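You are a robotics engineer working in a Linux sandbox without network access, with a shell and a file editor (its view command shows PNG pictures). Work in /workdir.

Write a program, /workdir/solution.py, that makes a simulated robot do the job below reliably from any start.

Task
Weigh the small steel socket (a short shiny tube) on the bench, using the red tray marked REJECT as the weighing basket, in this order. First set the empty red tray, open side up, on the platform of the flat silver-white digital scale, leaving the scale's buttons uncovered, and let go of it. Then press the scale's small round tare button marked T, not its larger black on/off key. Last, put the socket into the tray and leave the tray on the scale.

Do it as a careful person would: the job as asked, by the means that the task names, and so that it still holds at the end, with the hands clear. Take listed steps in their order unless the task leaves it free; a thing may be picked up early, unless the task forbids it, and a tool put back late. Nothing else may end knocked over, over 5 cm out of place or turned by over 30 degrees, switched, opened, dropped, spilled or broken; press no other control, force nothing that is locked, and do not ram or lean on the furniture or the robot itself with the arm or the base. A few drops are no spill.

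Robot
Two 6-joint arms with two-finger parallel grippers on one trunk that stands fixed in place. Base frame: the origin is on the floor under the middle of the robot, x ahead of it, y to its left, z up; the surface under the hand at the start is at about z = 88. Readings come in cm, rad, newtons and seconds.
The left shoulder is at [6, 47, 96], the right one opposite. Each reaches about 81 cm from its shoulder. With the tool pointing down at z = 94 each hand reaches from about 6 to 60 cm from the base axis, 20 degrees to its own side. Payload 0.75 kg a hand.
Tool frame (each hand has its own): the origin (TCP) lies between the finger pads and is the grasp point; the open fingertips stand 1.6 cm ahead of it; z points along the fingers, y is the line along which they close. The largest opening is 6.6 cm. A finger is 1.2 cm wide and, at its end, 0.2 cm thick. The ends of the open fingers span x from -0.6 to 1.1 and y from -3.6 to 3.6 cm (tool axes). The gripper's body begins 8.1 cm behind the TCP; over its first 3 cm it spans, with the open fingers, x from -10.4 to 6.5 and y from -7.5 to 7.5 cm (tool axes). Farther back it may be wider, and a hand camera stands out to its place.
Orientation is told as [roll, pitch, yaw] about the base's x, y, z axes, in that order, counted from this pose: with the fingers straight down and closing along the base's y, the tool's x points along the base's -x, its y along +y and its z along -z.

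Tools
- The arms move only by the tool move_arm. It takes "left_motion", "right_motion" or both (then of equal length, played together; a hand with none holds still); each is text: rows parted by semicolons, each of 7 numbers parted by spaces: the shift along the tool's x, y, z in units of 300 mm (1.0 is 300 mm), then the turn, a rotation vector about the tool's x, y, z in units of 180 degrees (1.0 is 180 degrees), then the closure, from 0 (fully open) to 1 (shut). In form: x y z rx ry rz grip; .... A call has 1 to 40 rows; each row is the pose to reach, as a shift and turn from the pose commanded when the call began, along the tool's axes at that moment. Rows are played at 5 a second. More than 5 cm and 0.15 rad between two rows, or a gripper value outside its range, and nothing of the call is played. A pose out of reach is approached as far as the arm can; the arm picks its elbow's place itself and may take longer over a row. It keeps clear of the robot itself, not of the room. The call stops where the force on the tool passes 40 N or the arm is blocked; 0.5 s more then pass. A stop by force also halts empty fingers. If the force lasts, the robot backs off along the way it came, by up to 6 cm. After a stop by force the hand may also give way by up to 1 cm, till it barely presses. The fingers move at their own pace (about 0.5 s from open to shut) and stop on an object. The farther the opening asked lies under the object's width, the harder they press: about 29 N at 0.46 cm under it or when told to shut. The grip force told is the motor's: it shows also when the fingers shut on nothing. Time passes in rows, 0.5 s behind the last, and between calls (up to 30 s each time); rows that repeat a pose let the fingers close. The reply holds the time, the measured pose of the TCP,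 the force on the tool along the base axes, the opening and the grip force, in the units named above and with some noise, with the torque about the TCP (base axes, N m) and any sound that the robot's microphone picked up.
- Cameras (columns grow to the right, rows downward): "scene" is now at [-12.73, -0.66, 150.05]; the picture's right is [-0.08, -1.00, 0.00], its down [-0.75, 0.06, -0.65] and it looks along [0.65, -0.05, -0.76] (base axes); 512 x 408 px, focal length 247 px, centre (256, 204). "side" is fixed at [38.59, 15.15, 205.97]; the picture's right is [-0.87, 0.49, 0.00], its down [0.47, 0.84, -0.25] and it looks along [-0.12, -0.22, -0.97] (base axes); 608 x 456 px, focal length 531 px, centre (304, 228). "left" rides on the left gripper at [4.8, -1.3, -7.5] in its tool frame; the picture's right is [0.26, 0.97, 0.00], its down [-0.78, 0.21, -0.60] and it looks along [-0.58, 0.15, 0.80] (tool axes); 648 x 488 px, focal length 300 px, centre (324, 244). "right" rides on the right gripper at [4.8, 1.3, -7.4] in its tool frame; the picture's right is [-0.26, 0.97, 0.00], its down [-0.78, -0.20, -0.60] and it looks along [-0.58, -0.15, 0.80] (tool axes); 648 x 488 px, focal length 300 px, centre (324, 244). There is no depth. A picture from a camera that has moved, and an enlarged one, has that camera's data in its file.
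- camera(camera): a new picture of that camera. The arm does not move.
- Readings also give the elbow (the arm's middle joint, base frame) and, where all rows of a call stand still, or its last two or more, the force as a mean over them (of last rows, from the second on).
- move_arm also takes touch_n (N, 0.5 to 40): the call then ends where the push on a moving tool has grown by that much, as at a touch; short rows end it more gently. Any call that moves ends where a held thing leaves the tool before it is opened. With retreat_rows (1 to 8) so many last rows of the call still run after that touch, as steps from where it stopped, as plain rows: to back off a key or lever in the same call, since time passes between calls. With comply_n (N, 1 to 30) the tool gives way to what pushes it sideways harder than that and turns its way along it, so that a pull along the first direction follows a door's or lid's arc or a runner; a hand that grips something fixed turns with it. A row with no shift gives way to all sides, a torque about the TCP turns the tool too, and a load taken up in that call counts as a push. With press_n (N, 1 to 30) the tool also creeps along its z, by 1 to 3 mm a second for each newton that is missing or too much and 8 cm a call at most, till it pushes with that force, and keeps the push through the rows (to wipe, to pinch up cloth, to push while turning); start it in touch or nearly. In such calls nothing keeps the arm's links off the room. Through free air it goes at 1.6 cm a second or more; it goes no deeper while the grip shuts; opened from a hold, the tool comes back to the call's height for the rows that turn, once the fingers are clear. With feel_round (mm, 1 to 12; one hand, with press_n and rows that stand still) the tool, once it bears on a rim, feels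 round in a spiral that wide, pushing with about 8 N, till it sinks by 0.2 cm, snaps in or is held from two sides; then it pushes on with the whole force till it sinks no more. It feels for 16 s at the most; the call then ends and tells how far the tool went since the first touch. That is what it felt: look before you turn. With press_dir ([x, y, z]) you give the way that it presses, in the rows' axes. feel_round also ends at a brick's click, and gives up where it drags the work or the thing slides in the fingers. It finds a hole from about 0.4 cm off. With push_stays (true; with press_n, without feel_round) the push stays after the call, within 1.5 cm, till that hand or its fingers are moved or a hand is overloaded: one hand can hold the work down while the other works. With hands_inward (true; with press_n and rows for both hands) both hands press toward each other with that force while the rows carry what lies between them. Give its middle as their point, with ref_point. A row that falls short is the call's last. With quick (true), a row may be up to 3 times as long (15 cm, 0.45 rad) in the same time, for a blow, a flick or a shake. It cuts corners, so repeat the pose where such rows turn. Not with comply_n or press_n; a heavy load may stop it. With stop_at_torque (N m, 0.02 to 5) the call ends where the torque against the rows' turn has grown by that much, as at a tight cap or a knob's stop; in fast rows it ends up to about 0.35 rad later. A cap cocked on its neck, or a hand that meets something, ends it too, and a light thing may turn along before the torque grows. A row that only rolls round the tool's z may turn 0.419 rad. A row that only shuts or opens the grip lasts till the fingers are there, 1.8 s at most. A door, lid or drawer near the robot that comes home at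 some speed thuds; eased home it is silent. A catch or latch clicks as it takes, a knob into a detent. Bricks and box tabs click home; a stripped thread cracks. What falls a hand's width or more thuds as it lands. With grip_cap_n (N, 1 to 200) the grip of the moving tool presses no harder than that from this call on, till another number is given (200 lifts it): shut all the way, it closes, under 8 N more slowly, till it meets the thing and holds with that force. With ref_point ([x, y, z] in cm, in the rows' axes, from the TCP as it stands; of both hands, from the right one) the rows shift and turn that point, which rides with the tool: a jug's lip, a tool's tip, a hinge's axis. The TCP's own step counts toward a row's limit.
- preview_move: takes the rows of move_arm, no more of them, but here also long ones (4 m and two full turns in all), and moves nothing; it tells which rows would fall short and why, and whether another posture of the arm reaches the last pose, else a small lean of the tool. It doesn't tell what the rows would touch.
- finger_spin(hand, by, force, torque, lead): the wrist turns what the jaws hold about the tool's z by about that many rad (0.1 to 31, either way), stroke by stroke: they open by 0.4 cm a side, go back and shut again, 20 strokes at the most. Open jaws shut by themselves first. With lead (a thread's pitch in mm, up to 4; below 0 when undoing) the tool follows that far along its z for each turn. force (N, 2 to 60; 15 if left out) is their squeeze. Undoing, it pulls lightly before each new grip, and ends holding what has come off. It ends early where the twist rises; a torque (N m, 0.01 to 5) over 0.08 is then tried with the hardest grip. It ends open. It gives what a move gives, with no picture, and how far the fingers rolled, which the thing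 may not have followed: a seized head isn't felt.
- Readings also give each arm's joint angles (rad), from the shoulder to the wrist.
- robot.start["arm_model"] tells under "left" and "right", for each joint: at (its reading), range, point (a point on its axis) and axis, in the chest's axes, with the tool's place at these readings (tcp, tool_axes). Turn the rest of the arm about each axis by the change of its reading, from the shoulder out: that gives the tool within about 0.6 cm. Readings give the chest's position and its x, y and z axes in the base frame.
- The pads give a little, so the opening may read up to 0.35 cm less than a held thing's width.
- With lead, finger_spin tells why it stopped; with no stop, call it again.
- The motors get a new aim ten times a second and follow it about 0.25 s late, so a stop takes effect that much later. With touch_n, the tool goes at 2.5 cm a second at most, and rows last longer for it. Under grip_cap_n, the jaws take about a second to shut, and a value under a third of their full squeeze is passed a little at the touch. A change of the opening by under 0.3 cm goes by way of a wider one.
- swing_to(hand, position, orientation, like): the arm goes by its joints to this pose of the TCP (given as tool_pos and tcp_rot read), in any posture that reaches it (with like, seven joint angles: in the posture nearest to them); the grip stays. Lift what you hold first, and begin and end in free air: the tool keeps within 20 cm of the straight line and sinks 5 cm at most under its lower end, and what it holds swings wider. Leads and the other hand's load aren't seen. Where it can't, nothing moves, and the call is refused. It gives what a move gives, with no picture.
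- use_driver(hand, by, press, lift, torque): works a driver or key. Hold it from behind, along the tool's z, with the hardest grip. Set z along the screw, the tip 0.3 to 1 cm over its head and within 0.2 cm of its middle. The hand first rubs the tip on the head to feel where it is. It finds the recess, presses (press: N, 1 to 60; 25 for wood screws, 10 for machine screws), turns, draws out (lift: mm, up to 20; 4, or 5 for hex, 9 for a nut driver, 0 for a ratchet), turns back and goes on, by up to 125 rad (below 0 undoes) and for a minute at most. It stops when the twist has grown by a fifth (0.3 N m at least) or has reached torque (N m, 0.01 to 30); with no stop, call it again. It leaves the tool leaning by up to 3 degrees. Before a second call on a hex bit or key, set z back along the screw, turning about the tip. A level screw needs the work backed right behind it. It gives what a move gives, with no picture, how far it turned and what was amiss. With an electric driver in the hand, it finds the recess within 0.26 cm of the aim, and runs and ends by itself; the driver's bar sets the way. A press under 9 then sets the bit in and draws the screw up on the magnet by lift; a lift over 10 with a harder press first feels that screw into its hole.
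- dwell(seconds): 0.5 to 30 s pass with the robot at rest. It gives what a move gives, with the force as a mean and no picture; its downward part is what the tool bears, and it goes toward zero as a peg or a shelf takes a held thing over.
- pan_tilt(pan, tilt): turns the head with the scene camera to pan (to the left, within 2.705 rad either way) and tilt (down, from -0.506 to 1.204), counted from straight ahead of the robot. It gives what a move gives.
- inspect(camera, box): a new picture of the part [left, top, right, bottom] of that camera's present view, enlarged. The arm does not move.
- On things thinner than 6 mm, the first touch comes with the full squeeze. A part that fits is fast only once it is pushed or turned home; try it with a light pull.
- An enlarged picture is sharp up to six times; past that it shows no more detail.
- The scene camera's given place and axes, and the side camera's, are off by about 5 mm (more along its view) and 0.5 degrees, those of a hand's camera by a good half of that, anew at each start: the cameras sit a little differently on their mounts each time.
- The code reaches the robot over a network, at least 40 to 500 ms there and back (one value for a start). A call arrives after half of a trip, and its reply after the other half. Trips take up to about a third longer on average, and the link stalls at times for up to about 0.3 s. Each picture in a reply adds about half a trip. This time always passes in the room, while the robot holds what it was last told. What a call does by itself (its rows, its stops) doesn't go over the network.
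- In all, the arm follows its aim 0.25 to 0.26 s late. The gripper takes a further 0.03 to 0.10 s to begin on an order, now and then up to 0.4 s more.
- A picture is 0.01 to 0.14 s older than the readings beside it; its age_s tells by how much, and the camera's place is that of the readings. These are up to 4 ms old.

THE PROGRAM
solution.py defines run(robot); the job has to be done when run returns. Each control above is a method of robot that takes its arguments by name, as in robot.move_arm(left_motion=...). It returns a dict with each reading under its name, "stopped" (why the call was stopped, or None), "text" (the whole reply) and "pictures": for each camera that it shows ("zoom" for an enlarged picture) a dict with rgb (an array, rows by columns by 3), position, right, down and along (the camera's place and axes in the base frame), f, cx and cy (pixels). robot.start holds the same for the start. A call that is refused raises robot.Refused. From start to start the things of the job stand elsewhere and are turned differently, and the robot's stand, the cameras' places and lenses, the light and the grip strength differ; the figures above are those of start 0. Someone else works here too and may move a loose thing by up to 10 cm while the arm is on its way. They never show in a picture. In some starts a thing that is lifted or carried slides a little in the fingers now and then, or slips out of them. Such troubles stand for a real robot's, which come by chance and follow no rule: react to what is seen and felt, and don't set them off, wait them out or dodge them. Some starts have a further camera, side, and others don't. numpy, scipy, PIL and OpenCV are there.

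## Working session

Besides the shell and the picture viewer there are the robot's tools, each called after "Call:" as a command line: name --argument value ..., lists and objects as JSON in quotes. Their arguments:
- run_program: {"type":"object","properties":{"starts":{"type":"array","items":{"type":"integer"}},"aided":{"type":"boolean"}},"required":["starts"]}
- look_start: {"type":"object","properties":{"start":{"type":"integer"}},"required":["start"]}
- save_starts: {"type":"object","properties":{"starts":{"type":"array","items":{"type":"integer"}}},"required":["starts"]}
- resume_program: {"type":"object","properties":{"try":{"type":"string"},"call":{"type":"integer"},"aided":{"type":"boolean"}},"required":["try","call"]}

Start 0 reads:
clock: 0.0
left_tool_pos: [39.71, 46.97, 111.46]
left_tcp_rot: [0.001, 0.007, 0.0]
left_ft_force: [-0.3, -0.2, -0.6]
left_wrist_torque: [0.03, 0.0, 0.0]
left_opening: 6.59
left_gripper_force: 0.1
left_joint angles: [0.002, -0.054, 0.0, 1.452, -0.002, 1.752, 0.002]
left_elbow: [10.3, 46.99, 126.29]
right_tool_pos: [32.93, -25.87, 111.72]
right_tcp_rot: [-0.007, 0.007, -0.001]
right_ft_force: [0.0, 0.2, 0.2]
right_wrist_torque: [0.0, -0.01, -0.01]
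right_opening: 6.59
right_gripper_force: 0.1
right_joint angles: [0.665, -0.033, 0.0, 1.419, -0.002, 1.766, 0.665]
right_elbow: [9.89, -43.99, 126.19]
chest position: [-0.01, -0.01, 95.98]
chest axes: [[1.0, -0.0002, 0.0], [0.0002, 1.0, 0.0], [0.0, 0.0, 1.0]]
head pan, tilt: [-0.082, 0.859]
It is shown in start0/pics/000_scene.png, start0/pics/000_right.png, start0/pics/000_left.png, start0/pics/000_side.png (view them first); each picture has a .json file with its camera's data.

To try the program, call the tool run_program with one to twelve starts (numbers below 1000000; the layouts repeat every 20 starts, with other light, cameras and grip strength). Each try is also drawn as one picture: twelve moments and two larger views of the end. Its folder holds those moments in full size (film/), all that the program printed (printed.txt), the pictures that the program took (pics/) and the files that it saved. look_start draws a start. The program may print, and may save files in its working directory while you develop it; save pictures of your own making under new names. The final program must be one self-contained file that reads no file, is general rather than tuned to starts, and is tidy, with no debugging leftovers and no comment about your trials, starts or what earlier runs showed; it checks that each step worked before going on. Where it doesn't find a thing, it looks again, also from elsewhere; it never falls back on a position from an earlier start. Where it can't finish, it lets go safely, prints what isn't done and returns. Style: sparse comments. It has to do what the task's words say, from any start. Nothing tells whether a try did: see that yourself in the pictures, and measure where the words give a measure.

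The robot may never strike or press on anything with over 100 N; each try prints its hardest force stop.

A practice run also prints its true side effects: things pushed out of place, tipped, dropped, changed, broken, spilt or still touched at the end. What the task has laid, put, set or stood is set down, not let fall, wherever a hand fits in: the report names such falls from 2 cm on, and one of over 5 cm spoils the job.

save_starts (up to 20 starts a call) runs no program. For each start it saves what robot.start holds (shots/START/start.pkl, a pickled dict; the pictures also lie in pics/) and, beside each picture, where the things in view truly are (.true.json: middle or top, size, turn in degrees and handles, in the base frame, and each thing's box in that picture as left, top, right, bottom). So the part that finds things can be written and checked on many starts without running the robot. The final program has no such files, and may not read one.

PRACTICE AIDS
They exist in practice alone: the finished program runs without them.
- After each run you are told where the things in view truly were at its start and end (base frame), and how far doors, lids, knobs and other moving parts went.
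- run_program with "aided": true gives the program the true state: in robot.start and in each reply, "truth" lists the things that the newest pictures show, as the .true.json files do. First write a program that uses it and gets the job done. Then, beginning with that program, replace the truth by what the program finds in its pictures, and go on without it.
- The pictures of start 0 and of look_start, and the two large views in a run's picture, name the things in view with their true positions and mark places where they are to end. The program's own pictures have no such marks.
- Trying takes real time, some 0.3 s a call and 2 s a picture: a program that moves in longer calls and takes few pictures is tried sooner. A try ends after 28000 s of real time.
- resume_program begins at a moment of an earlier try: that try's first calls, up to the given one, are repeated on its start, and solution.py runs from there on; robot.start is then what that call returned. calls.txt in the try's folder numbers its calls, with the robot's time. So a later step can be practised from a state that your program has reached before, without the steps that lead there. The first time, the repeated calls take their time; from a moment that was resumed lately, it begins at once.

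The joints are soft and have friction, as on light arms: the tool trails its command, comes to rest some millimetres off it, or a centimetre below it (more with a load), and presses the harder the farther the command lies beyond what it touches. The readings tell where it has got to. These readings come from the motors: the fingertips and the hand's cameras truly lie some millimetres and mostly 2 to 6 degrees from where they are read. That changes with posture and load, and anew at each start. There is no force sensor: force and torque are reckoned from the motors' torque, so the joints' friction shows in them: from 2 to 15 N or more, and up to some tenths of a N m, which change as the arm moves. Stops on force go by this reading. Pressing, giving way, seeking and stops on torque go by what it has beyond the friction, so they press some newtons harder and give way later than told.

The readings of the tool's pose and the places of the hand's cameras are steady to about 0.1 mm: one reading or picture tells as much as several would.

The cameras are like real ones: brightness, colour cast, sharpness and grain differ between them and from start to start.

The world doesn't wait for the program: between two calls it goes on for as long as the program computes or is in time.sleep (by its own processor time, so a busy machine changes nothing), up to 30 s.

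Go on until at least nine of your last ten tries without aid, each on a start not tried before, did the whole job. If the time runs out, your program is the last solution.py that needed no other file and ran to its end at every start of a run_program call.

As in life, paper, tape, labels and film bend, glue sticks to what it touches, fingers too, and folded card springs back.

```bash
cd /workdir; ls -laR . | head -50; cat start0/pics/*.json; nproc; python3 -c "import numpy, scipy, cv2, PIL; print(numpy.__version__, scipy.__version__, cv2.__version__, PIL.__version__)"; python3 --version; pip list 2>/dev/null
```

```text
.:
total 16
drwxr-xr-x  4 agent agent 4096 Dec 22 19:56 .
drwxr-xr-x 22 root  root  4096 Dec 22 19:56 ..
drwxr-xr-x  2 agent agent 4096 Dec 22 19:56 pics
drwxr-xr-x  3 agent agent 4096 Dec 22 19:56 start0

./pics:
total 8
drwxr-xr-x 2 agent agent 4096 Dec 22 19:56 .
drwxr-xr-x 4 agent agent 4096 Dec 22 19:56 ..

./start0:
total 12
drwxr-xr-x 3 agent agent 4096 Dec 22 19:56 .
drwxr-xr-x 4 agent agent 4096 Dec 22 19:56 ..
drwxr-xr-x 2 agent agent 4096 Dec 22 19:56 pics

./start0/pics:
total 1604
drwxr-xr-x 2 agent agent   4096 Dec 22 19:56 .
drwxr-xr-x 3 agent agent   4096 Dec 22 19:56 ..
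-rw-r--r-- 1 agent agent    195 Jan  1  1970 000_left.json
-rw-r--r-- 1 agent agent 475466 Jan  1  1970 000_left.png
-rw-r--r-- 1 agent agent    199 Jan  1  1970 000_right.json
-rw-r--r-- 1 agent agent 388967 Jan  1  1970 000_right.png
-rw-r--r-- 1 agent agent    198 Jan  1  1970 000_scene.json
-rw-r--r-- 1 agent agent 348654 Jan  1  1970 000_scene.png
-rw-r--r-- 1 agent agent    195 Jan  1  1970 000_side.json
-rw-r--r-- 1 agent agent 396179 Jan  1  1970 000_side.png
{"position": [34.92, 45.59, 118.98], "right": [-0.257, 0.9664, 0.0023], "down": [0.7798, 0.2059, 0.5912], "along": [0.5709, 0.1537, -0.8065], "f": 300.5, "cx": 324.0, "cy": 244.0, "age_s": 0.028}{"position": [28.06, -24.45, 119.25], "right": [0.2566, 0.9665, -0.0099], "down": [0.7795, -0.2009, 0.5933], "along": [0.5714, -0.1599, -0.8049], "f": 300.5, "cx": 324.0, "cy": 244.0, "age_s": 0.038}{"position": [-12.73, -0.66, 150.05], "right": [-0.0826, -0.9966, 0.0], "down": [-0.7547, 0.0625, -0.6531], "along": [0.6508, -0.0539, -0.7573], "f": 246.9, "cx": 256.0, "cy": 204.0, "age_s": 0.047}{"position": [38.59, 15.15, 205.97], "right": [-0.8724, 0.4887, 0.0], "down": [0.4733, 0.8448, -0.2496], "along": [-0.122, -0.2178, -0.9684], "f": 531.1, "cx": 304.0, "cy": 228.0, "age_s": 0.056}2
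2.3.5 1.16.1 4.12.0 12.3.0
Python 3.13.15
```

View /workdir/start0/pics/000_scene.png

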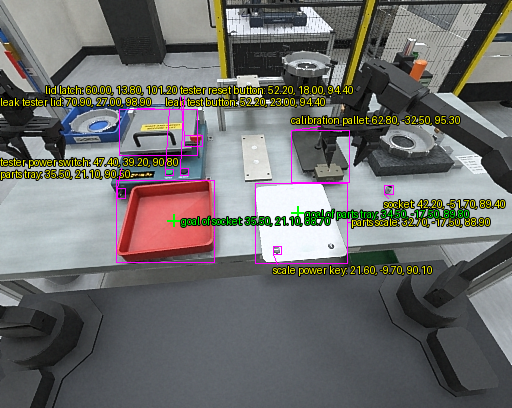

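View /workdir/start0/pics/000_right.png

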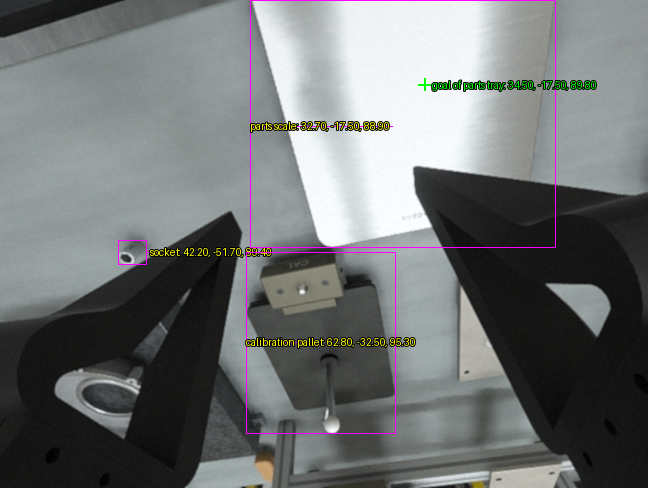

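View /workdir/start0/pics/000_left.png

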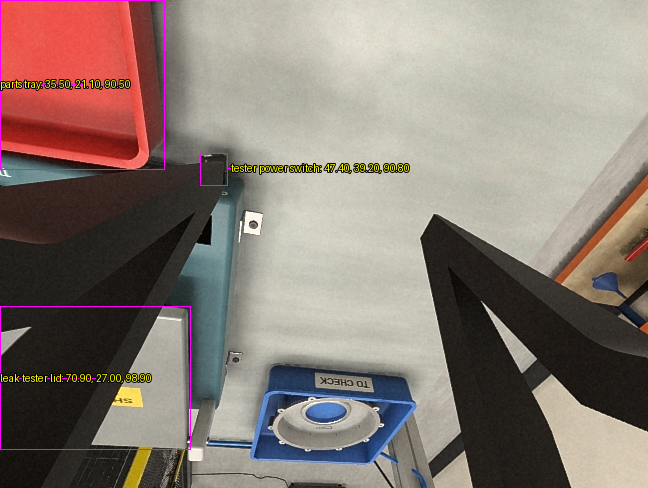

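View /workdir/start0/pics/000_side.png

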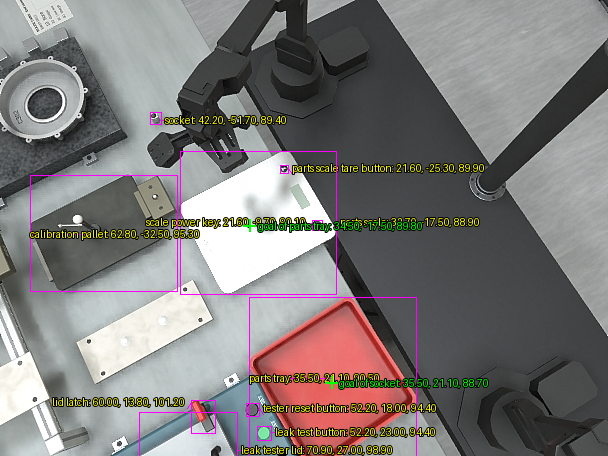

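Call:
save_starts --starts '[0,1,2,3,4,5,6,7,8,9,10,11,12,13,14,15,16,17,18,19]'

```text
shots/0: start.pkl, pics/000_scene.true.json, pics/000_right.true.json, pics/000_left.true.json, pics/000_side.true.json
shots/1: start.pkl, pics/000_scene.true.json, pics/000_right.true.json, pics/000_left.true.json, pics/000_side.true.json
shots/2: start.pkl, pics/000_scene.true.json, pics/000_right.true.json, pics/000_left.true.json, pics/000_side.true.json
shots/3: start.pkl, pics/000_scene.true.json, pics/000_right.true.json, pics/000_left.true.json, pics/000_side.true.json
shots/4: start.pkl, pics/000_scene.true.json, pics/000_right.true.json, pics/000_left.true.json, pics/000_side.true.json
shots/5: start.pkl, pics/000_scene.true.json, pics/000_right.true.json, pics/000_left.true.json, pics/000_side.true.json
shots/6: start.pkl, pics/000_scene.true.json, pics/000_right.true.json, pics/000_left.true.json, pics/000_side.true.json
shots/7: start.pkl, pics/000_scene.true.json, pics/000_right.true.json, pics/000_left.true.json, pics/000_side.true.json
shots/8: start.pkl, pics/000_scene.true.json, pics/000_right.true.json, pics/000_left.true.json, pics/000_side.true.json
shots/9: start.pkl, pics/000_scene.true.json, pics/000_right.true.json, pics/000_left.true.json, pics/000_side.true.json
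shots/10: start.pkl, pics/000_scene.true.json, pics/000_right.true.json, pics/000_left.true.json, pics/000_side.true.json
shots/11: start.pkl, pics/000_scene.true.json, pics/000_right.true.json, pics/000_left.true.json, pics/000_side.true.json
shots/12: start.pkl, pics/000_scene.true.json, pics/000_right.true.json, pics/000_left.true.json, pics/000_side.true.json
shots/13: start.pkl, pics/000_scene.true.json, pics/000_right.true.json, pics/000_left.true.json, pics/000_side.true.json
shots/14: start.pkl, pics/000_scene.true.json, pics/000_right.true.json, pics/000_left.true.json, pics/000_side.true.json
shots/15: start.pkl, pics/000_scene.true.json, pics/000_right.true.json, pics/000_left.true.json, pics/000_side.true.json
shots/16: start.pkl, pics/000_scene.true.json, pics/000_right.true.json, pics/000_left.true.json, pics/000_side.true.json
shots/17: start.pkl, pics/000_scene.true.json, pics/000_right.true.json, pics/000_left.true.json, pics/000_side.true.json
shots/18: start.pkl, pics/000_scene.true.json, pics/000_right.true.json, pics/000_left.true.json, pics/000_side.true.json
shots/19: start.pkl, pics/000_scene.true.json, pics/000_right.true.json, pics/000_left.true.json, pics/000_side.true.json
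```

```bash
cd /workdir; ls -R shots/0; cat shots/0/pics/000_scene.true.json; echo; cat shots/0/pics/000_side.true.json; python3 -c "
import pickle
s=pickle.load(open('shots/0/start.pkl','rb'))
for k,v in s.items():
    if k=='pictures':
        for c,p in v.items(): print(c,{a:(b if a!='rgb' else b.shape) for a,b in p.items()})
    else: print(k,repr(v))
"
```

```text
shots/0:
pics
start.pkl

shots/0/pics:
000_left.json
000_left.png
000_left.true.json
000_right.json
000_right.png
000_right.true.json
000_scene.json
000_scene.png
000_scene.true.json
000_side.json
000_side.png
000_side.true.json
{"time_s": 0.0, "things": [{"name": "parts tray", "centre": [35.5, 21.1, 90.5], "size": [25.0, 25.0, 5.0], "yaw": 3.0, "tilt": 0, "foot_top_z": [88.0, 93.0], "box": [116, 180, 214, 262]}, {"name": "parts scale pan", "top": [34.5, -17.5, 89.8], "size": [21.6, 21.0], "yaw": -90.0}, {"name": "parts scale tare button", "centre": [21.6, -25.3, 89.9], "handles": [[21.6, -25.3, 90.1]], "moves": "slides", "axis": [0.0, 0.0, -1.0], "now": -0.0, "shut_open": [0.0, 0.2]}, {"name": "socket", "centre": [42.2, -51.7, 89.4], "size": [1.9, 1.8, 2.8], "yaw": -105.0, "tilt": 0, "foot_top_z": [88.0, 90.8], "box": [384, 185, 393, 194]}, {"name": "tester power switch", "centre": [47.4, 39.2, 90.8], "handles": [[46.8, 39.2, 90.8]], "moves": "turns", "axis": [1.0, 0.0, 0.0], "pivot": [48.5, 39.2, 90.8], "now": 40.0, "shut_open": [-40.0, 40.0], "box": [117, 188, 125, 198]}, {"name": "parts scale", "centre": [32.7, -17.5, 88.9], "size": [24.0, 29.0, 1.8], "yaw": -90.0, "tilt": 0, "foot_top_z": [88.0, 89.8], "box": [255, 183, 347, 263]}, {"name": "scale power key", "centre": [21.6, -9.7, 90.1], "handles": [[21.6, -9.7, 90.5]], "moves": "slides", "axis": [0.0, 0.0, -1.0], "now": -0.0, "shut_open": [0.0, 0.3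], "box": [273, 246, 281, 254]}, {"name": "leak test button", "centre": [52.2, 23.0, 94.4], "handles": [[52.2, 23.0, 94.8]], "moves": "slides", "axis": [0.0, 0.0, -1.0], "now": -0.0, "shut_open": [0.0, 0.3], "box": [165, 169, 173, 175]}, {"name": "tester reset button", "centre": [52.2, 18.0, 94.4], "handles": [[52.2, 18.0, 94.8]], "moves": "slides", "axis": [0.0, 0.0, -1.0], "now": -0.0, "shut_open": [0.0, 0.3], "box": [180, 168, 188, 175]}, {"name": "calibration pallet", "centre": [62.8, -32.5, 95.3], "size": [17.6, 30.3, 12.2], "yaw": -90.0, "tilt": 0, "foot_top_z": [89.2, 101.4], "handles": [[50.3, -32.5, 90.9]], "box": [291, 130, 349, 182]}, {"name": "leak tester lid", "centre": [70.9, 27.0, 98.9], "handles": [[60.5, 27.0, 104.1]], "moves": "turns", "axis": [0.0, 1.0, 0.0], "pivot": [83.5, 27.0, 98.9], "now": -0.0, "shut_open": [0.0, 100.0], "box": [119, 109, 197, 155]}, {"name": "lid latch", "centre": [60.0, 13.8, 101.2], "handles": [[60.0, 13.2, 102.1]], "moves": "turns", "axis": [0.0, 0.0, 1.0], "pivot": [60.0, 13.2, 99.6], "now": 0.0, "shut_open": [0.0, 95.0], "box": [184, 135, 202, 146]}]}
{"time_s": 0.0, "things": [{"name": "parts tray", "centre": [35.5, 21.1, 90.5], "size": [25.0, 25.0, 5.0], "yaw": 3.0, "tilt": 0, "foot_top_z": [88.0, 93.0], "box": [249, 297, 416, 456]}, {"name": "parts scale pan", "top": [34.5, -17.5, 89.8], "size": [21.6, 21.0], "yaw": -90.0}, {"name": "parts scale tare button", "centre": [21.6, -25.3, 89.9], "handles": [[21.6, -25.3, 90.1]], "moves": "slides", "axis": [0.0, 0.0, -1.0], "now": -0.0, "shut_open": [0.0, 0.2], "box": [280, 165, 288, 173]}, {"name": "socket", "centre": [42.2, -51.7, 89.4], "size": [1.9, 1.8, 2.8], "yaw": -105.0, "tilt": 0, "foot_top_z": [88.0, 90.8], "box": [150, 112, 161, 124]}, {"name": "tester power switch",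 "centre": [47.4, 39.2, 90.8], "handles": [[46.8, 39.2, 90.8]], "moves": "turns", "axis": [1.0, 0.0, 0.0], "pivot": [48.5, 39.2, 90.8], "now": 40.0, "shut_open": [-40.0, 40.0]}, {"name": "parts scale", "centre": [32.7, -17.5, 88.9], "size": [24.0, 29.0, 1.8], "yaw": -90.0, "tilt": 0, "foot_top_z": [88.0, 89.8], "box": [180, 151, 336, 294]}, {"name": "scale power key", "centre": [21.6, -9.7, 90.1], "handles": [[21.6, -9.7, 90.5]], "moves": "slides", "axis": [0.0, 0.0, -1.0], "now": -0.0, "shut_open": [0.0, 0.3], "box": [312, 220, 322, 230]}, {"name": "leak test button", "centre": [52.2, 23.0, 94.4], "handles": [[52.2, 23.0, 94.8]], "moves": "slides", "axis": [0.0, 0.0, -1.0], "now": -0.0, "shut_open": [0.0, 0.3], "box": [257, 426, 271, 440]}, {"name": "tester reset button", "centre": [52.2, 18.0, 94.4], "handles": [[52.2, 18.0, 94.8]], "moves": "slides", "axis": [0.0, 0.0, -1.0], "now": -0.0, "shut_open": [0.0, 0.3], "box": [246, 403, 259, 416]}, {"name": "calibration pallet", "centre": [62.8, -32.5, 95.3], "size": [17.6, 30.3, 12.2], "yaw": -90.0, "tilt": 0, "foot_top_z": [89.2, 101.4], "handles": [[50.3, -32.5, 90.9]], "box": [30, 175, 177, 291]}, {"name": "leak tester lid", "centre": [70.9, 27.0, 98.9], "handles": [[60.5, 27.0, 104.1]], "moves": "turns", "axis": [0.0, 1.0, 0.0], "pivot": [83.5, 27.0, 98.9], "now": -0.0, "shut_open": [0.0, 100.0], "box": [139, 412, 237, 456]}, {"name": "lid latch", "centre": [60.0, 13.8, 101.2], "handles": [[60.0, 13.2, 102.1]], "moves": "turns", "axis": [0.0, 0.0, 1.0], "pivot": [60.0, 13.2, 99.6], "now": 0.0, "shut_open": [0.0, 95.0], "box": [191, 400, 215, 433]}]}stopped None
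text 'clock: 0.0\nleft_tool_pos: [39.71, 46.97, 111.46]\nleft_tcp_rot: [0.001, 0.007, 0.0]\nleft_ft_force: [-0.3, -0.2, -0.6]\nleft_wrist_torque: [0.03, 0.0, 0.0]\nleft_opening: 6.59\nleft_gripper_force: 0.1\nleft_joint angles: [0.002, -0.054, 0.0, 1.452, -0.002, 1.752, 0.002]\nleft_elbow: [10.3, 46.99, 126.29]\nright_tool_pos: [32.93, -25.87, 111.72]\nright_tcp_rot: [-0.007, 0.007, -0.001]\nright_ft_force: [0.0, 0.2, 0.2]\nright_wrist_torque: [0.0, -0.01, -0.01]\nright_opening: 6.59\nright_gripper_force: 0.1\nright_joint angles: [0.665, -0.033, 0.0, 1.419, -0.002, 1.766, 0.665]\nright_elbow: [9.89, -43.99, 126.19]\nchest position: [-0.01, -0.01, 95.98]\nchest axes: [[1.0, -0.0002, 0.0], [0.0002, 1.0, 0.0], [0.0, 0.0, 1.0]]\nhead pan, tilt: [-0.082, 0.859]'
clock 0.0
left_tool_pos [39.71, 46.97, 111.46]
left_tcp_rot [0.001, 0.007, 0.0]
left_ft_force [-0.3, -0.2, -0.6]
left_wrist_torque [0.03, 0.0, 0.0]
left_opening 6.59
left_gripper_force 0.1
left_joint angles [0.002, -0.054, 0.0, 1.452, -0.002, 1.752, 0.002]
left_elbow [10.3, 46.99, 126.29]
right_tool_pos [32.93, -25.87, 111.72]
right_tcp_rot [-0.007, 0.007, -0.001]
right_ft_force [0.0, 0.2, 0.2]
right_wrist_torque [0.0, -0.01, -0.01]
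right_opening 6.59
right_gripper_force 0.1
right_joint angles [0.665, -0.033, 0.0, 1.419, -0.002, 1.766, 0.665]
right_elbow [9.89, -43.99, 126.19]
chest position [-0.01, -0.01, 95.98]
chest axes [[1.0, -0.0002, 0.0], [0.0002, 1.0, 0.0], [0.0, 0.0, 1.0]]
head pan, tilt [-0.082, 0.859]
scene {'position': array([-12.73,  -0.66, 150.05]), 'right': array([-0.0826, -0.9966,  0.    ]), 'down': array([-0.7547,  0.0625, -0.6531]), 'along': array([ 0.6508, -0.0539, -0.7573]), 'f': 246.9, 'cx': 256.0, 'cy': 204.0, 'age_s': 0.047, 'rgb': (408, 512, 3)}
right {'position': array([ 28.06, -24.45, 119.25]), 'right': array([ 0.2566,  0.9665, -0.0099]), 'down': array([ 0.7795, -0.2009,  0.5933]), 'along': array([ 0.5714, -0.1599, -0.8049]), 'f': 300.5, 'cx': 324.0, 'cy': 244.0, 'age_s': 0.038, 'rgb': (488, 648, 3)}
left {'position': array([ 34.92,  45.59, 118.98]), 'right': array([-0.257 ,  0.9664,  0.0023]), 'down': array([0.7798, 0.2059, 0.5912]), 'along': array([ 0.5709,  0.1537, -0.8065]), 'f': 300.5, 'cx': 324.0, 'cy': 244.0, 'age_s': 0.028, 'rgb': (488, 648, 3)}
side {'position': array([ 38.59,  15.15, 205.97]), 'right': array([-0.8724,  0.4887,  0.    ]), 'down': array([ 0.4733,  0.8448, -0.2496]), 'along': array([-0.122 , -0.2178, -0.9684]), 'f': 531.1, 'cx': 304.0, 'cy': 228.0, 'age_s': 0.056, 'rgb': (456, 608, 3)}
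arm_model {'left': {'at': [0.00192, -0.05428, 0.0, 1.45229, -0.0014, 1.75231, 0.00175], 'range': [[-3.05433, 3.05433], [-1.81514, 1.22173], [0.0, 0.0], [0.03491, 3.10669], [-3.05433, 3.05433], [-1.8326, 2.19911], [-3.05433, 3.05433]], 'point': [[6.0, 47.0, -4.81], [6.0, 47.0, 0.0], [6.0, 47.0, 0.0], [10.32, 46.99, 30.28], [30.02, 46.95, 33.72], [39.87, 46.94, 35.44], [39.78, 46.95, 24.97]], 'axis': [[0.0, 0.0, -1.0], [0.0019, 1.0, 0.0], [0.0, 0.0, 0.0], [0.0019, 1.0, 0.0], [-0.9851, 0.0018, -0.172], [0.0016, 1.0, 0.0014], [0.0086, -0.0014, 1.0]], 'slides': [False, False, False, False, False, False, False], 'tcp': [39.71, 46.96, 15.47], 'tool_axes': [[-1.0, -0.0009, 0.0079], [-0.0009, 1.0, 0.0014], [-0.0079, 0.0014, -1.0]]}, 'right': {'at': [0.66549, -0.03368, 0.0, 1.41913, -0.00105, 1.7668, 0.66549], 'range': [[-3.05433, 3.05433], [-1.81514, 1.22173], [0.0, 0.0], [0.03491, 3.10669], [-3.05433, 3.05433], [-1.8326, 2.19911], [-3.05433, 3.05433]], 'point': [[6.0, -47.0, -4.8], [6.0, -47.0, 0.0], [6.0, -47.0, 0.0], [9.89, -43.95, 30.18], [25.35, -31.81, 33.87], [33.08, -25.74, 35.71], [33.0, -25.82, 25.24]], 'axis': [[0.0, 0.0, 1.0], [-0.6175, 0.7866, 0.0], [0.0, 0.0, 0.0], [-0.6175, 0.7866, 0.0], [0.7731, 0.6069, 0.1843], [-0.6173, 0.7867, -0.0009], [-0.0078, -0.0073, -0.9999]], 'slides': [False, False, False, False, False, False, False], 'tcp': [32.93, -25.89, 15.74], 'tool_axes': [[-1.0, 0.0009, 0.007], [0.0009, 1.0, -0.0073], [-0.007, -0.0073, -0.9999]]}}
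```

```bash
cd /workdir; cat > summ.py <<'E'
import pickle,json,glob,sys
for i in range(20):
    s=pickle.load(open(f'shots/{i}/start.pkl','rb'))
    T={}
    for f in glob.glob(f'shots/{i}/pics/*.true.json'):
        for t in json.load(open(f))['things']: T.setdefault(t['name'],t)
    print('==',i,list(s['pictures']),s['left_tool_pos'],s['right_tool_pos'],s['head pan, tilt'],s['chest position'],s['pictures']['scene']['position'],s['pictures']['scene']['f'],s['pictures']['right']['f'])
    for n in ['parts tray','parts scale','parts scale pan','parts scale tare button','scale power key','socket']:
        t=T.get(n)
        if t: print('   ',n,t.get('centre',t.get('top')),t.get('size'),t.get('yaw'),t.get('tilt'),t.get('foot_top_z'),t.get('handles'))
        else: print('   ',n,None)
    print('    others',[(n,t.get('centre')) for n,t in T.items() if n in('calibration pallet','leak test button','tester power switch')], [n for n in T if n not in ['parts tray','parts scale','parts scale pan','parts scale tare button','scale power key','socket','calibration pallet','leak test button','tester power switch','tester reset button','leak tester lid','lid latch']])
E
python3 summ.py
python3 -c "
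import pickle,numpy as np
from PIL import Image
for k in range(0,20,6):
    im=Image.new('RGB',(512*3,408*2))
    for j,i in enumerate(range(k,min(20,k+6))):
        s=pickle.load(open(f'shots/{i}/start.pkl','rb'))
        im.paste(Image.fromarray(s['pictures']['scene']['rgb']),(512*(j%3),408*(j//3)))
    im.save(f'pics/scenes{k}.png')
"
```

```text
== 0 ['scene', 'right', 'left', 'side'] [39.71, 46.97, 111.46] [32.93, -25.87, 111.72] [-0.082, 0.859] [-0.01, -0.01, 95.98] [-12.73  -0.66 150.05] 246.9 300.5
    parts tray [35.5, 21.1, 90.5] [25.0, 25.0, 5.0] 3.0 0 [88.0, 93.0] None
    parts scale [32.7, -17.5, 88.9] [24.0, 29.0, 1.8] -90.0 0 [88.0, 89.8] None
    parts scale pan [34.5, -17.5, 89.8] [21.6, 21.0] -90.0 None None None
    parts scale tare button [21.6, -25.3, 89.9] None None None None [[21.6, -25.3, 90.1]]
    scale power key [21.6, -9.7, 90.1] None None None None [[21.6, -9.7, 90.5]]
    socket [42.2, -51.7, 89.4] [1.9, 1.8, 2.8] -105.0 0 [88.0, 90.8] None
    others [('tester power switch', [47.4, 39.2, 90.8]), ('leak test button', [52.2, 23.0, 94.4]), ('calibration pallet', [62.8, -32.5, 95.3])] []
== 1 ['scene', 'right', 'left', 'side'] [26.61, 11.51, 111.62] [25.98, -12.92, 115.03] [0.023, 0.909] [0.02, 0.01, 96.01] [-12.98   0.17 149.65] 212.4 300.5
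    parts tray [38.4, 22.5, 90.5] [25.0, 25.0, 5.0] 10.0 0 [88.0, 93.0] None
    parts scale [37.7, -7.5, 88.9] [24.0, 29.0, 1.8] -90.0 0 [88.0, 89.8] None
    parts scale pan [39.5, -7.5, 89.8] [21.6, 21.0] -90.0 None None None
    parts scale tare button [26.6, -15.3, 89.9] None None None None [[26.6, -15.3, 90.1]]
    scale power key [26.6, 0.3, 90.1] None None None None [[26.6, 0.3, 90.5]]
    socket [28.6, -32.5, 89.4] [1.9, 1.8, 2.8] 142.0 0 [88.0, 90.8] None
    others [('leak test button', [57.2, 33.0, 94.4])] []
== 2 ['scene', 'right', 'left', 'side'] [39.66, 47.0, 111.26] [36.91, -34.46, 111.77] [-0.124, 0.756] [0.0, -0.0, 96.01] [-12.24  -1.05 150.91] 207.5 300.5
    parts tray [39.1, 14.1, 90.5] [25.0, 25.0, 5.0] -161.0 0 [88.0, 93.0] None
    parts scale [37.7, -17.5, 88.9] [24.0, 29.0, 1.8] -90.0 0 [88.0, 89.8] None
    parts scale pan [39.5, -17.5, 89.8] [21.6, 21.0] -90.0 None None None
    parts scale tare button [26.6, -25.3, 89.9] None None None None [[26.6, -25.3, 90.1]]
    scale power key [26.6, -9.7, 90.1] None None None None [[26.6, -9.7, 90.5]]
    socket [38.8, -48.4, 89.4] [1.9, 1.8, 2.8] -142.0 0 [88.0, 90.8] None
    others [('tester power switch', [52.4, 39.2, 90.8]), ('leak test button', [57.2, 23.0, 94.4]), ('calibration pallet', [67.8, -32.5, 95.3])] []
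== 3 ['scene', 'right', 'left', 'side'] [28.7, 4.71, 111.54] [32.13, -26.82, 111.73] [0.113, 0.749] [0.02, 0.01, 96.02] [-12.2    0.97 150.96] 194.4 300.5
    parts tray [39.2, 15.1, 90.5] [25.0, 25.0, 5.0] 174.0 0 [88.0, 93.0] None
    parts scale [37.7, -12.5, 88.9] [24.0, 29.0, 1.8] -90.0 0 [88.0, 89.8] None
    parts scale pan [39.5, -12.5, 89.8] [21.6, 21.0] -90.0 None None None
    parts scale tare button [26.6, -20.3, 89.9] None None None None [[26.6, -20.3, 90.1]]
    scale power key [26.6, -4.7, 90.1] None None None None [[26.6, -4.7, 90.5]]
    socket [41.8, -39.8, 89.4] [1.9, 1.8, 2.8] 131.0 0 [88.0, 90.8] None
    others [('leak test button', [57.2, 28.0, 94.4]), ('calibration pallet', [67.8, -27.5, 95.3])] []
== 4 ['scene', 'right', 'left', 'side'] [26.02, 12.95, 111.57] [27.1, -10.38, 111.62] [-0.044, 0.796] [-0.0, -0.0, 96.01] [-12.38  -0.37 150.56] 202.1 300.5
    parts tray [39.3, 26.6, 90.5] [25.0, 25.0, 5.0] 4.0 0 [88.0, 93.0] None
    parts scale [37.7, -7.5, 88.9] [24.0, 29.0, 1.8] -90.0 0 [88.0, 89.8] None
    parts scale pan [39.5, -7.5, 89.8] [21.6, 21.0] -90.0 None None None
    parts scale tare button [26.6, -15.3, 89.9] None None None None [[26.6, -15.3, 90.1]]
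    scale power key [26.6, 0.3, 90.1] None None None None [[26.6, 0.3, 90.5]]
    socket [52.7, -35.2, 89.4] [1.9, 1.8, 2.8] -127.0 0 [88.0, 90.8] None
    others [('leak test button', [57.2, 33.0, 94.4])] []
== 5 ['scene', 'right', 'left', 'side'] [39.63, 46.94, 111.4] [28.58, -20.92, 111.66] [-0.075, 0.929] [-0.01, -0.01, 96.01] [-13.12  -0.57 149.5 ] 208.7 300.5
    parts tray [37.3, 16.5, 90.5] [25.0, 25.0, 5.0] 86.0 0 [88.0, 93.0] None
    parts scale [37.7, -12.5, 88.9] [24.0, 29.0, 1.8] -90.0 0 [88.0, 89.8] None
    parts scale pan [39.5, -12.5, 89.8] [21.6, 21.0] -90.0 None None None
    parts scale tare button [26.6, -20.3, 89.9] None None None None [[26.6, -20.3, 90.1]]
    scale power key [26.6, -4.7, 90.1] None None None None [[26.6, -4.7, 90.5]]
    socket [43.1, -37.2, 89.4] [1.9, 1.8, 2.8] 28.0 0 [88.0, 90.8] None
    others [('tester power switch', [52.4, 44.2, 90.8]), ('leak test button', [57.2, 28.0, 94.4])] []
== 6 ['scene', 'right', 'left', 'side'] [25.99, 12.87, 111.64] [26.93, -10.85, 111.62] [0.129, 0.78] [0.02, -0.01, 95.98] [-12.36   1.08 150.71] 206.7 300.5
    parts tray [44.4, 24.2, 90.5] [25.0, 25.0, 5.0] 17.0 0 [88.0, 93.0] None
    parts scale [42.7, -7.5, 88.9] [24.0, 29.0, 1.8] -90.0 0 [88.0, 89.8] None
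    parts scale pan [44.5, -7.5, 89.8] [21.6, 21.0] -90.0 None None None
    parts scale tare button [31.6, -15.3, 89.9] None None None None [[31.6, -15.3, 90.1]]
    scale power key [31.6, 0.3, 90.1] None None None None [[31.6, 0.3, 90.5]]
    socket [46.9, -25.0, 89.4] [1.9, 1.8, 2.8] -138.0 0 [88.0, 90.8] None
    others [] []
== 7 ['scene', 'right', 'left', 'side'] [28.16, 6.94, 111.49] [28.66, -20.86, 111.8] [0.077, 0.869] [-0.0, 0.01, 96.02] [-12.77   0.61 149.97] 220.4 300.5
    parts tray [33.6, 23.0, 90.5] [25.0, 25.0, 5.0] 13.0 0 [88.0, 93.0] None
    parts scale [32.7, -12.5, 88.9] [24.0, 29.0, 1.8] -90.0 0 [88.0, 89.8] None
    parts scale pan [34.5, -12.5, 89.8] [21.6, 21.0] -90.0 None None None
    parts scale tare button [21.6, -20.3, 89.9] None None None None [[21.6, -20.3, 90.1]]
    scale power key [21.6, -4.7, 90.1] None None None None [[21.6, -4.7, 90.5]]
    socket [47.8, -41.5, 89.4] [1.9, 1.8, 2.8] 124.0 0 [88.0, 90.8] None
    others [('leak test button', [52.2, 28.0, 94.4]), ('calibration pallet', [62.8, -27.5, 95.3])] []
== 8 ['scene', 'right', 'left', 'side'] [27.41, 9.51, 111.55] [26.1, -12.57, 111.66] [-0.024, 1.028] [0.0, 0.0, 96.0] [-13.73  -0.17 148.78] 224.1 300.5
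    parts tray [41.6, 16.3, 90.5] [25.0, 25.0, 5.0] 85.0 0 [88.0, 93.0] None
    parts scale [42.7, -12.5, 88.9] [24.0, 29.0, 1.8] -90.0 0 [88.0, 89.8] None
    parts scale pan [44.5, -12.5, 89.8] [21.6, 21.0] -90.0 None None None
    parts scale tare button [31.6, -20.3, 89.9] None None None None [[31.6, -20.3, 90.1]]
    scale power key [31.6, -4.7, 90.1] None None None None [[31.6, -4.7, 90.5]]
    socket [47.6, -30.4, 89.4] [1.9, 1.8, 2.8] -39.0 0 [88.0, 90.8] None
    others [('leak test button', [62.2, 28.0, 94.4])] []
== 9 ['scene', 'right', 'left', 'side'] [28.63, 4.95, 111.49] [33.37, -25.24, 111.71] [-0.054, 1.059] [0.02, -0.0, 96.0] [-13.95  -0.37 148.56] 191.1 300.5
    parts tray [36.9, 14.3, 90.5] [25.0, 25.0, 5.0] -1.0 0 [88.0, 93.0] None
    parts scale [37.7, -17.5, 88.9] [24.0, 29.0, 1.8] -90.0 0 [88.0, 89.8] None
    parts scale pan [39.5, -17.5, 89.8] [21.6, 21.0] -90.0 None None None
    parts scale tare button [26.6, -25.3, 89.9] None None None None [[26.6, -25.3, 90.1]]
    scale power key [26.6, -9.7, 90.1] None None None None [[26.6, -9.7, 90.5]]
    socket [45.9, -35.9, 89.4] [1.9, 1.8, 2.8] -102.0 0 [88.0, 90.8] None
    others [('leak test button', [57.2, 23.0, 94.4]), ('calibration pallet', [67.8, -32.5, 95.3])] []
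== 10 ['scene', 'right', 'left', 'side'] [27.32, 9.68, 111.57] [27.48, -9.2, 111.54] [0.14, 0.841] [0.01, 0.01, 95.99] [-12.68   1.13 150.19] 204.8 300.5
    parts tray [34.1, 22.6, 90.5] [25.0, 25.0, 5.0] -68.0 0 [88.0, 93.0] None
    parts scale [32.7, -7.5, 88.9] [24.0, 29.0, 1.8] -90.0 0 [88.0, 89.8] None
    parts scale pan [34.5, -7.5, 89.8] [21.6, 21.0] -90.0 None None None
    parts scale tare button [21.6, -15.3, 89.9] None None None None [[21.6, -15.3, 90.1]]
    scale power key [21.6, 0.3, 90.1] None None None None [[21.6, 0.3, 90.5]]
    socket [39.8, -24.7, 89.4] [1.9, 1.8, 2.8] -171.0 0 [88.0, 90.8] None
    others [('leak test button', [52.2, 33.0, 94.4]), ('calibration pallet', [62.8, -22.5, 95.3])] []
== 11 ['scene', 'right', 'left', 'side'] [28.81, 4.03, 111.49] [31.28, -27.76, 114.98] [-0.148, 0.852] [0.01, 0.01, 96.01] [-12.75  -1.19 150.11] 236.3 300.5
    parts tray [36.7, 13.2, 90.5] [25.0, 25.0, 5.0] -93.0 0 [88.0, 93.0] None
    parts scale [37.7, -17.5, 88.9] [24.0, 29.0, 1.8] -90.0 0 [88.0, 89.8] None
    parts scale pan [39.5, -17.5, 89.8] [21.6, 21.0] -90.0 None None None
    parts scale tare button [26.6, -25.3, 89.9] None None None None [[26.6, -25.3, 90.1]]
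    scale power key [26.6, -9.7, 90.1] None None None None [[26.6, -9.7, 90.5]]
    socket [38.3, -32.5, 89.4] [1.9, 1.8, 2.8] -149.0 0 [88.0, 90.8] None
    others [('leak test button', [57.2, 23.0, 94.4]), ('calibration pallet', [67.8, -32.5, 95.3])] []
== 12 ['scene', 'right', 'left', 'side'] [28.11, 7.33, 111.59] [29.04, -20.29, 111.74] [-0.035, 0.86] [0.01, 0.02, 96.02] [-12.71  -0.28 150.03] 260.1 300.5
    parts tray [33.8, 20.2, 90.5] [25.0, 25.0, 5.0] 109.0 0 [88.0, 93.0] None
    parts scale [32.7, -12.5, 88.9] [24.0, 29.0, 1.8] -90.0 0 [88.0, 89.8] None
    parts scale pan [34.5, -12.5, 89.8] [21.6, 21.0] -90.0 None None None
    parts scale tare button [21.6, -20.3, 89.9] None None None None [[21.6, -20.3, 90.1]]
    scale power key [21.6, -4.7, 90.1] None None None None [[21.6, -4.7, 90.5]]
    socket [32.4, -44.6, 89.4] [1.9, 1.8, 2.8] -118.0 0 [88.0, 90.8] None
    others [('leak test button', [52.2, 28.0, 94.4]), ('calibration pallet', [62.8, -27.5, 95.3])] []
== 13 ['scene', 'right', 'left', 'side'] [28.38, 5.98, 111.53] [30.96, -17.22, 115.33] [0.072, 0.888] [-0.02, -0.01, 96.02] [-12.88   0.57 149.81] 225.0 300.5
    parts tray [40.4, 17.5, 90.5] [25.0, 25.0, 5.0] -85.0 0 [88.0, 93.0] None
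    parts scale [37.7, -12.5, 88.9] [24.0, 29.0, 1.8] -90.0 0 [88.0, 89.8] None
    parts scale pan [39.5, -12.5, 89.8] [21.6, 21.0] -90.0 None None None
    parts scale tare button [26.6, -20.3, 89.9] None None None None [[26.6, -20.3, 90.1]]
    scale power key [26.6, -4.7, 90.1] None None None None [[26.6, -4.7, 90.5]]
    socket [50.1, -32.2, 89.4] [1.9, 1.8, 2.8] -12.0 0 [88.0, 90.8] None
    others [('leak test button', [57.2, 28.0, 94.4])] []
== 14 ['scene', 'right', 'left', 'side'] [28.13, 7.18, 111.53] [26.34, -12.21, 113.79] [0.115, 0.74] [0.01, -0.02, 96.03] [-12.16   1.   151.04] 249.3 300.5
    parts tray [36.8, 22.8, 90.5] [25.0, 25.0, 5.0] 2.0 0 [88.0, 93.0] None
    parts scale [37.7, -12.5, 88.9] [24.0, 29.0, 1.8] -90.0 0 [88.0, 89.8] None
    parts scale pan [39.5, -12.5, 89.8] [21.6, 21.0] -90.0 None None None
    parts scale tare button [26.6, -20.3, 89.9] None None None None [[26.6, -20.3, 90.1]]
    scale power key [26.6, -4.7, 90.1] None None None None [[26.6, -4.7, 90.5]]
    socket [45.7, -35.2, 89.4] [1.9, 1.8, 2.8] -134.0 0 [88.0, 90.8] None
    others [('leak test button', [57.2, 28.0, 94.4])] []
== 15 ['scene', 'right', 'left', 'side'] [26.95, 10.89, 111.67] [31.16, -16.93, 114.29] [0.143, 0.92] [0.0, 0.0, 96.0] [-13.12   1.1  149.58] 216.3 300.5
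    parts tray [40.5, 24.1, 90.5] [25.0, 25.0, 5.0] 93.0 0 [88.0, 93.0] None
    parts scale [37.7, -12.5, 88.9] [24.0, 29.0, 1.8] -90.0 0 [88.0, 89.8] None
    parts scale pan [39.5, -12.5, 89.8] [21.6, 21.0] -90.0 None None None
    parts scale tare button [26.6, -20.3, 89.9] None None None None [[26.6, -20.3, 90.1]]
    scale power key [26.6, -4.7, 90.1] None None None None [[26.6, -4.7, 90.5]]
    socket [29.4, -34.1, 89.4] [1.9, 1.8, 2.8] 141.0 0 [88.0, 90.8] None
    others [('leak test button', [57.2, 28.0, 94.4])] []
== 16 ['scene', 'right', 'left', 'side'] [30.06, 47.01, 115.79] [27.67, -22.24, 115.02] [-0.073, 0.955] [-0.01, 0.0, 96.0] [-13.27  -0.54 149.31] 232.1 300.5
    parts tray [33.6, 19.0, 90.5] [25.0, 25.0, 5.0] -82.0 0 [88.0, 93.0] None
    parts scale [32.7, -12.5, 88.9] [24.0, 29.0, 1.8] -90.0 0 [88.0, 89.8] None
    parts scale pan [34.5, -12.5, 89.8] [21.6, 21.0] -90.0 None None None
    parts scale tare button [21.6, -20.3, 89.9] None None None None [[21.6, -20.3, 90.1]]
    scale power key [21.6, -4.7, 90.1] None None None None [[21.6, -4.7, 90.5]]
    socket [24.2, -43.5, 89.4] [1.9, 1.8, 2.8] -55.0 0 [88.0, 90.8] None
    others [('tester power switch', [47.4, 44.2, 90.8]), ('leak test button', [52.2, 28.0, 94.4]), ('calibration pallet', [62.8, -27.5, 95.3])] []
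== 17 ['scene', 'right', 'left', 'side'] [27.43, 9.47, 111.54] [27.05, -10.41, 111.61] [0.22, 0.862] [0.02, 0.0, 96.01] [-12.91   1.74 150.02] 192.8 300.5
    parts tray [37.5, 25.5, 90.5] [25.0, 25.0, 5.0] 179.0 0 [88.0, 93.0] None
    parts scale [37.7, -7.5, 88.9] [24.0, 29.0, 1.8] -90.0 0 [88.0, 89.8] None
    parts scale pan [39.5, -7.5, 89.8] [21.6, 21.0] -90.0 None None None
    parts scale tare button [26.6, -15.3, 89.9] None None None None [[26.6, -15.3, 90.1]]
    scale power key [26.6, 0.3, 90.1] None None None None [[26.6, 0.3, 90.5]]
    socket [43.9, -34.3, 89.4] [1.9, 1.8, 2.8] -152.0 0 [88.0, 90.8] None
    others [('leak test button', [57.2, 33.0, 94.4])] []
== 18 ['scene', 'right', 'left', 'side'] [26.89, 10.96, 111.65] [26.8, -11.11, 111.6] [-0.031, 1.045] [0.02, -0.02, 95.99] [-13.85  -0.21 148.66] 192.7 300.5
    parts tray [38.6, 27.6, 90.5] [25.0, 25.0, 5.0] -93.0 0 [88.0, 93.0] None
    parts scale [37.7, -7.5, 88.9] [24.0, 29.0, 1.8] -90.0 0 [88.0, 89.8] None
    parts scale pan [39.5, -7.5, 89.8] [21.6, 21.0] -90.0 None None None
    parts scale tare button [26.6, -15.3, 89.9] None None None None [[26.6, -15.3, 90.1]]
    scale power key [26.6, 0.3, 90.1] None None None None [[26.6, 0.3, 90.5]]
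    socket [39.2, -44.5, 89.4] [1.9, 1.8, 2.8] -70.0 0 [88.0, 90.8] None
    others [('leak test button', [57.2, 33.0, 94.4])] []
== 19 ['scene', 'right', 'left', 'side'] [28.69, 4.7, 111.53] [30.84, -17.49, 111.66] [0.044, 0.86] [-0.01, 0.0, 95.98] [-12.71   0.34 150.04] 204.1 300.5
    parts tray [37.3, 22.9, 90.5] [25.0, 25.0, 5.0] -3.0 0 [88.0, 93.0] None
    parts scale [37.7, -12.5, 88.9] [24.0, 29.0, 1.8] -90.0 0 [88.0, 89.8] None
    parts scale pan [39.5, -12.5, 89.8] [21.6, 21.0] -90.0 None None None
    parts scale tare button [26.6, -20.3, 89.9] None None None None [[26.6, -20.3, 90.1]]
    scale power key [26.6, -4.7, 90.1] None None None None [[26.6, -4.7, 90.5]]
    socket [37.4, -46.1, 89.4] [1.9, 1.8, 2.8] -116.0 0 [88.0, 90.8] None
    others [('leak test button', [57.2, 28.0, 94.4]), ('calibration pallet', [67.8, -27.5, 95.3])] []
```

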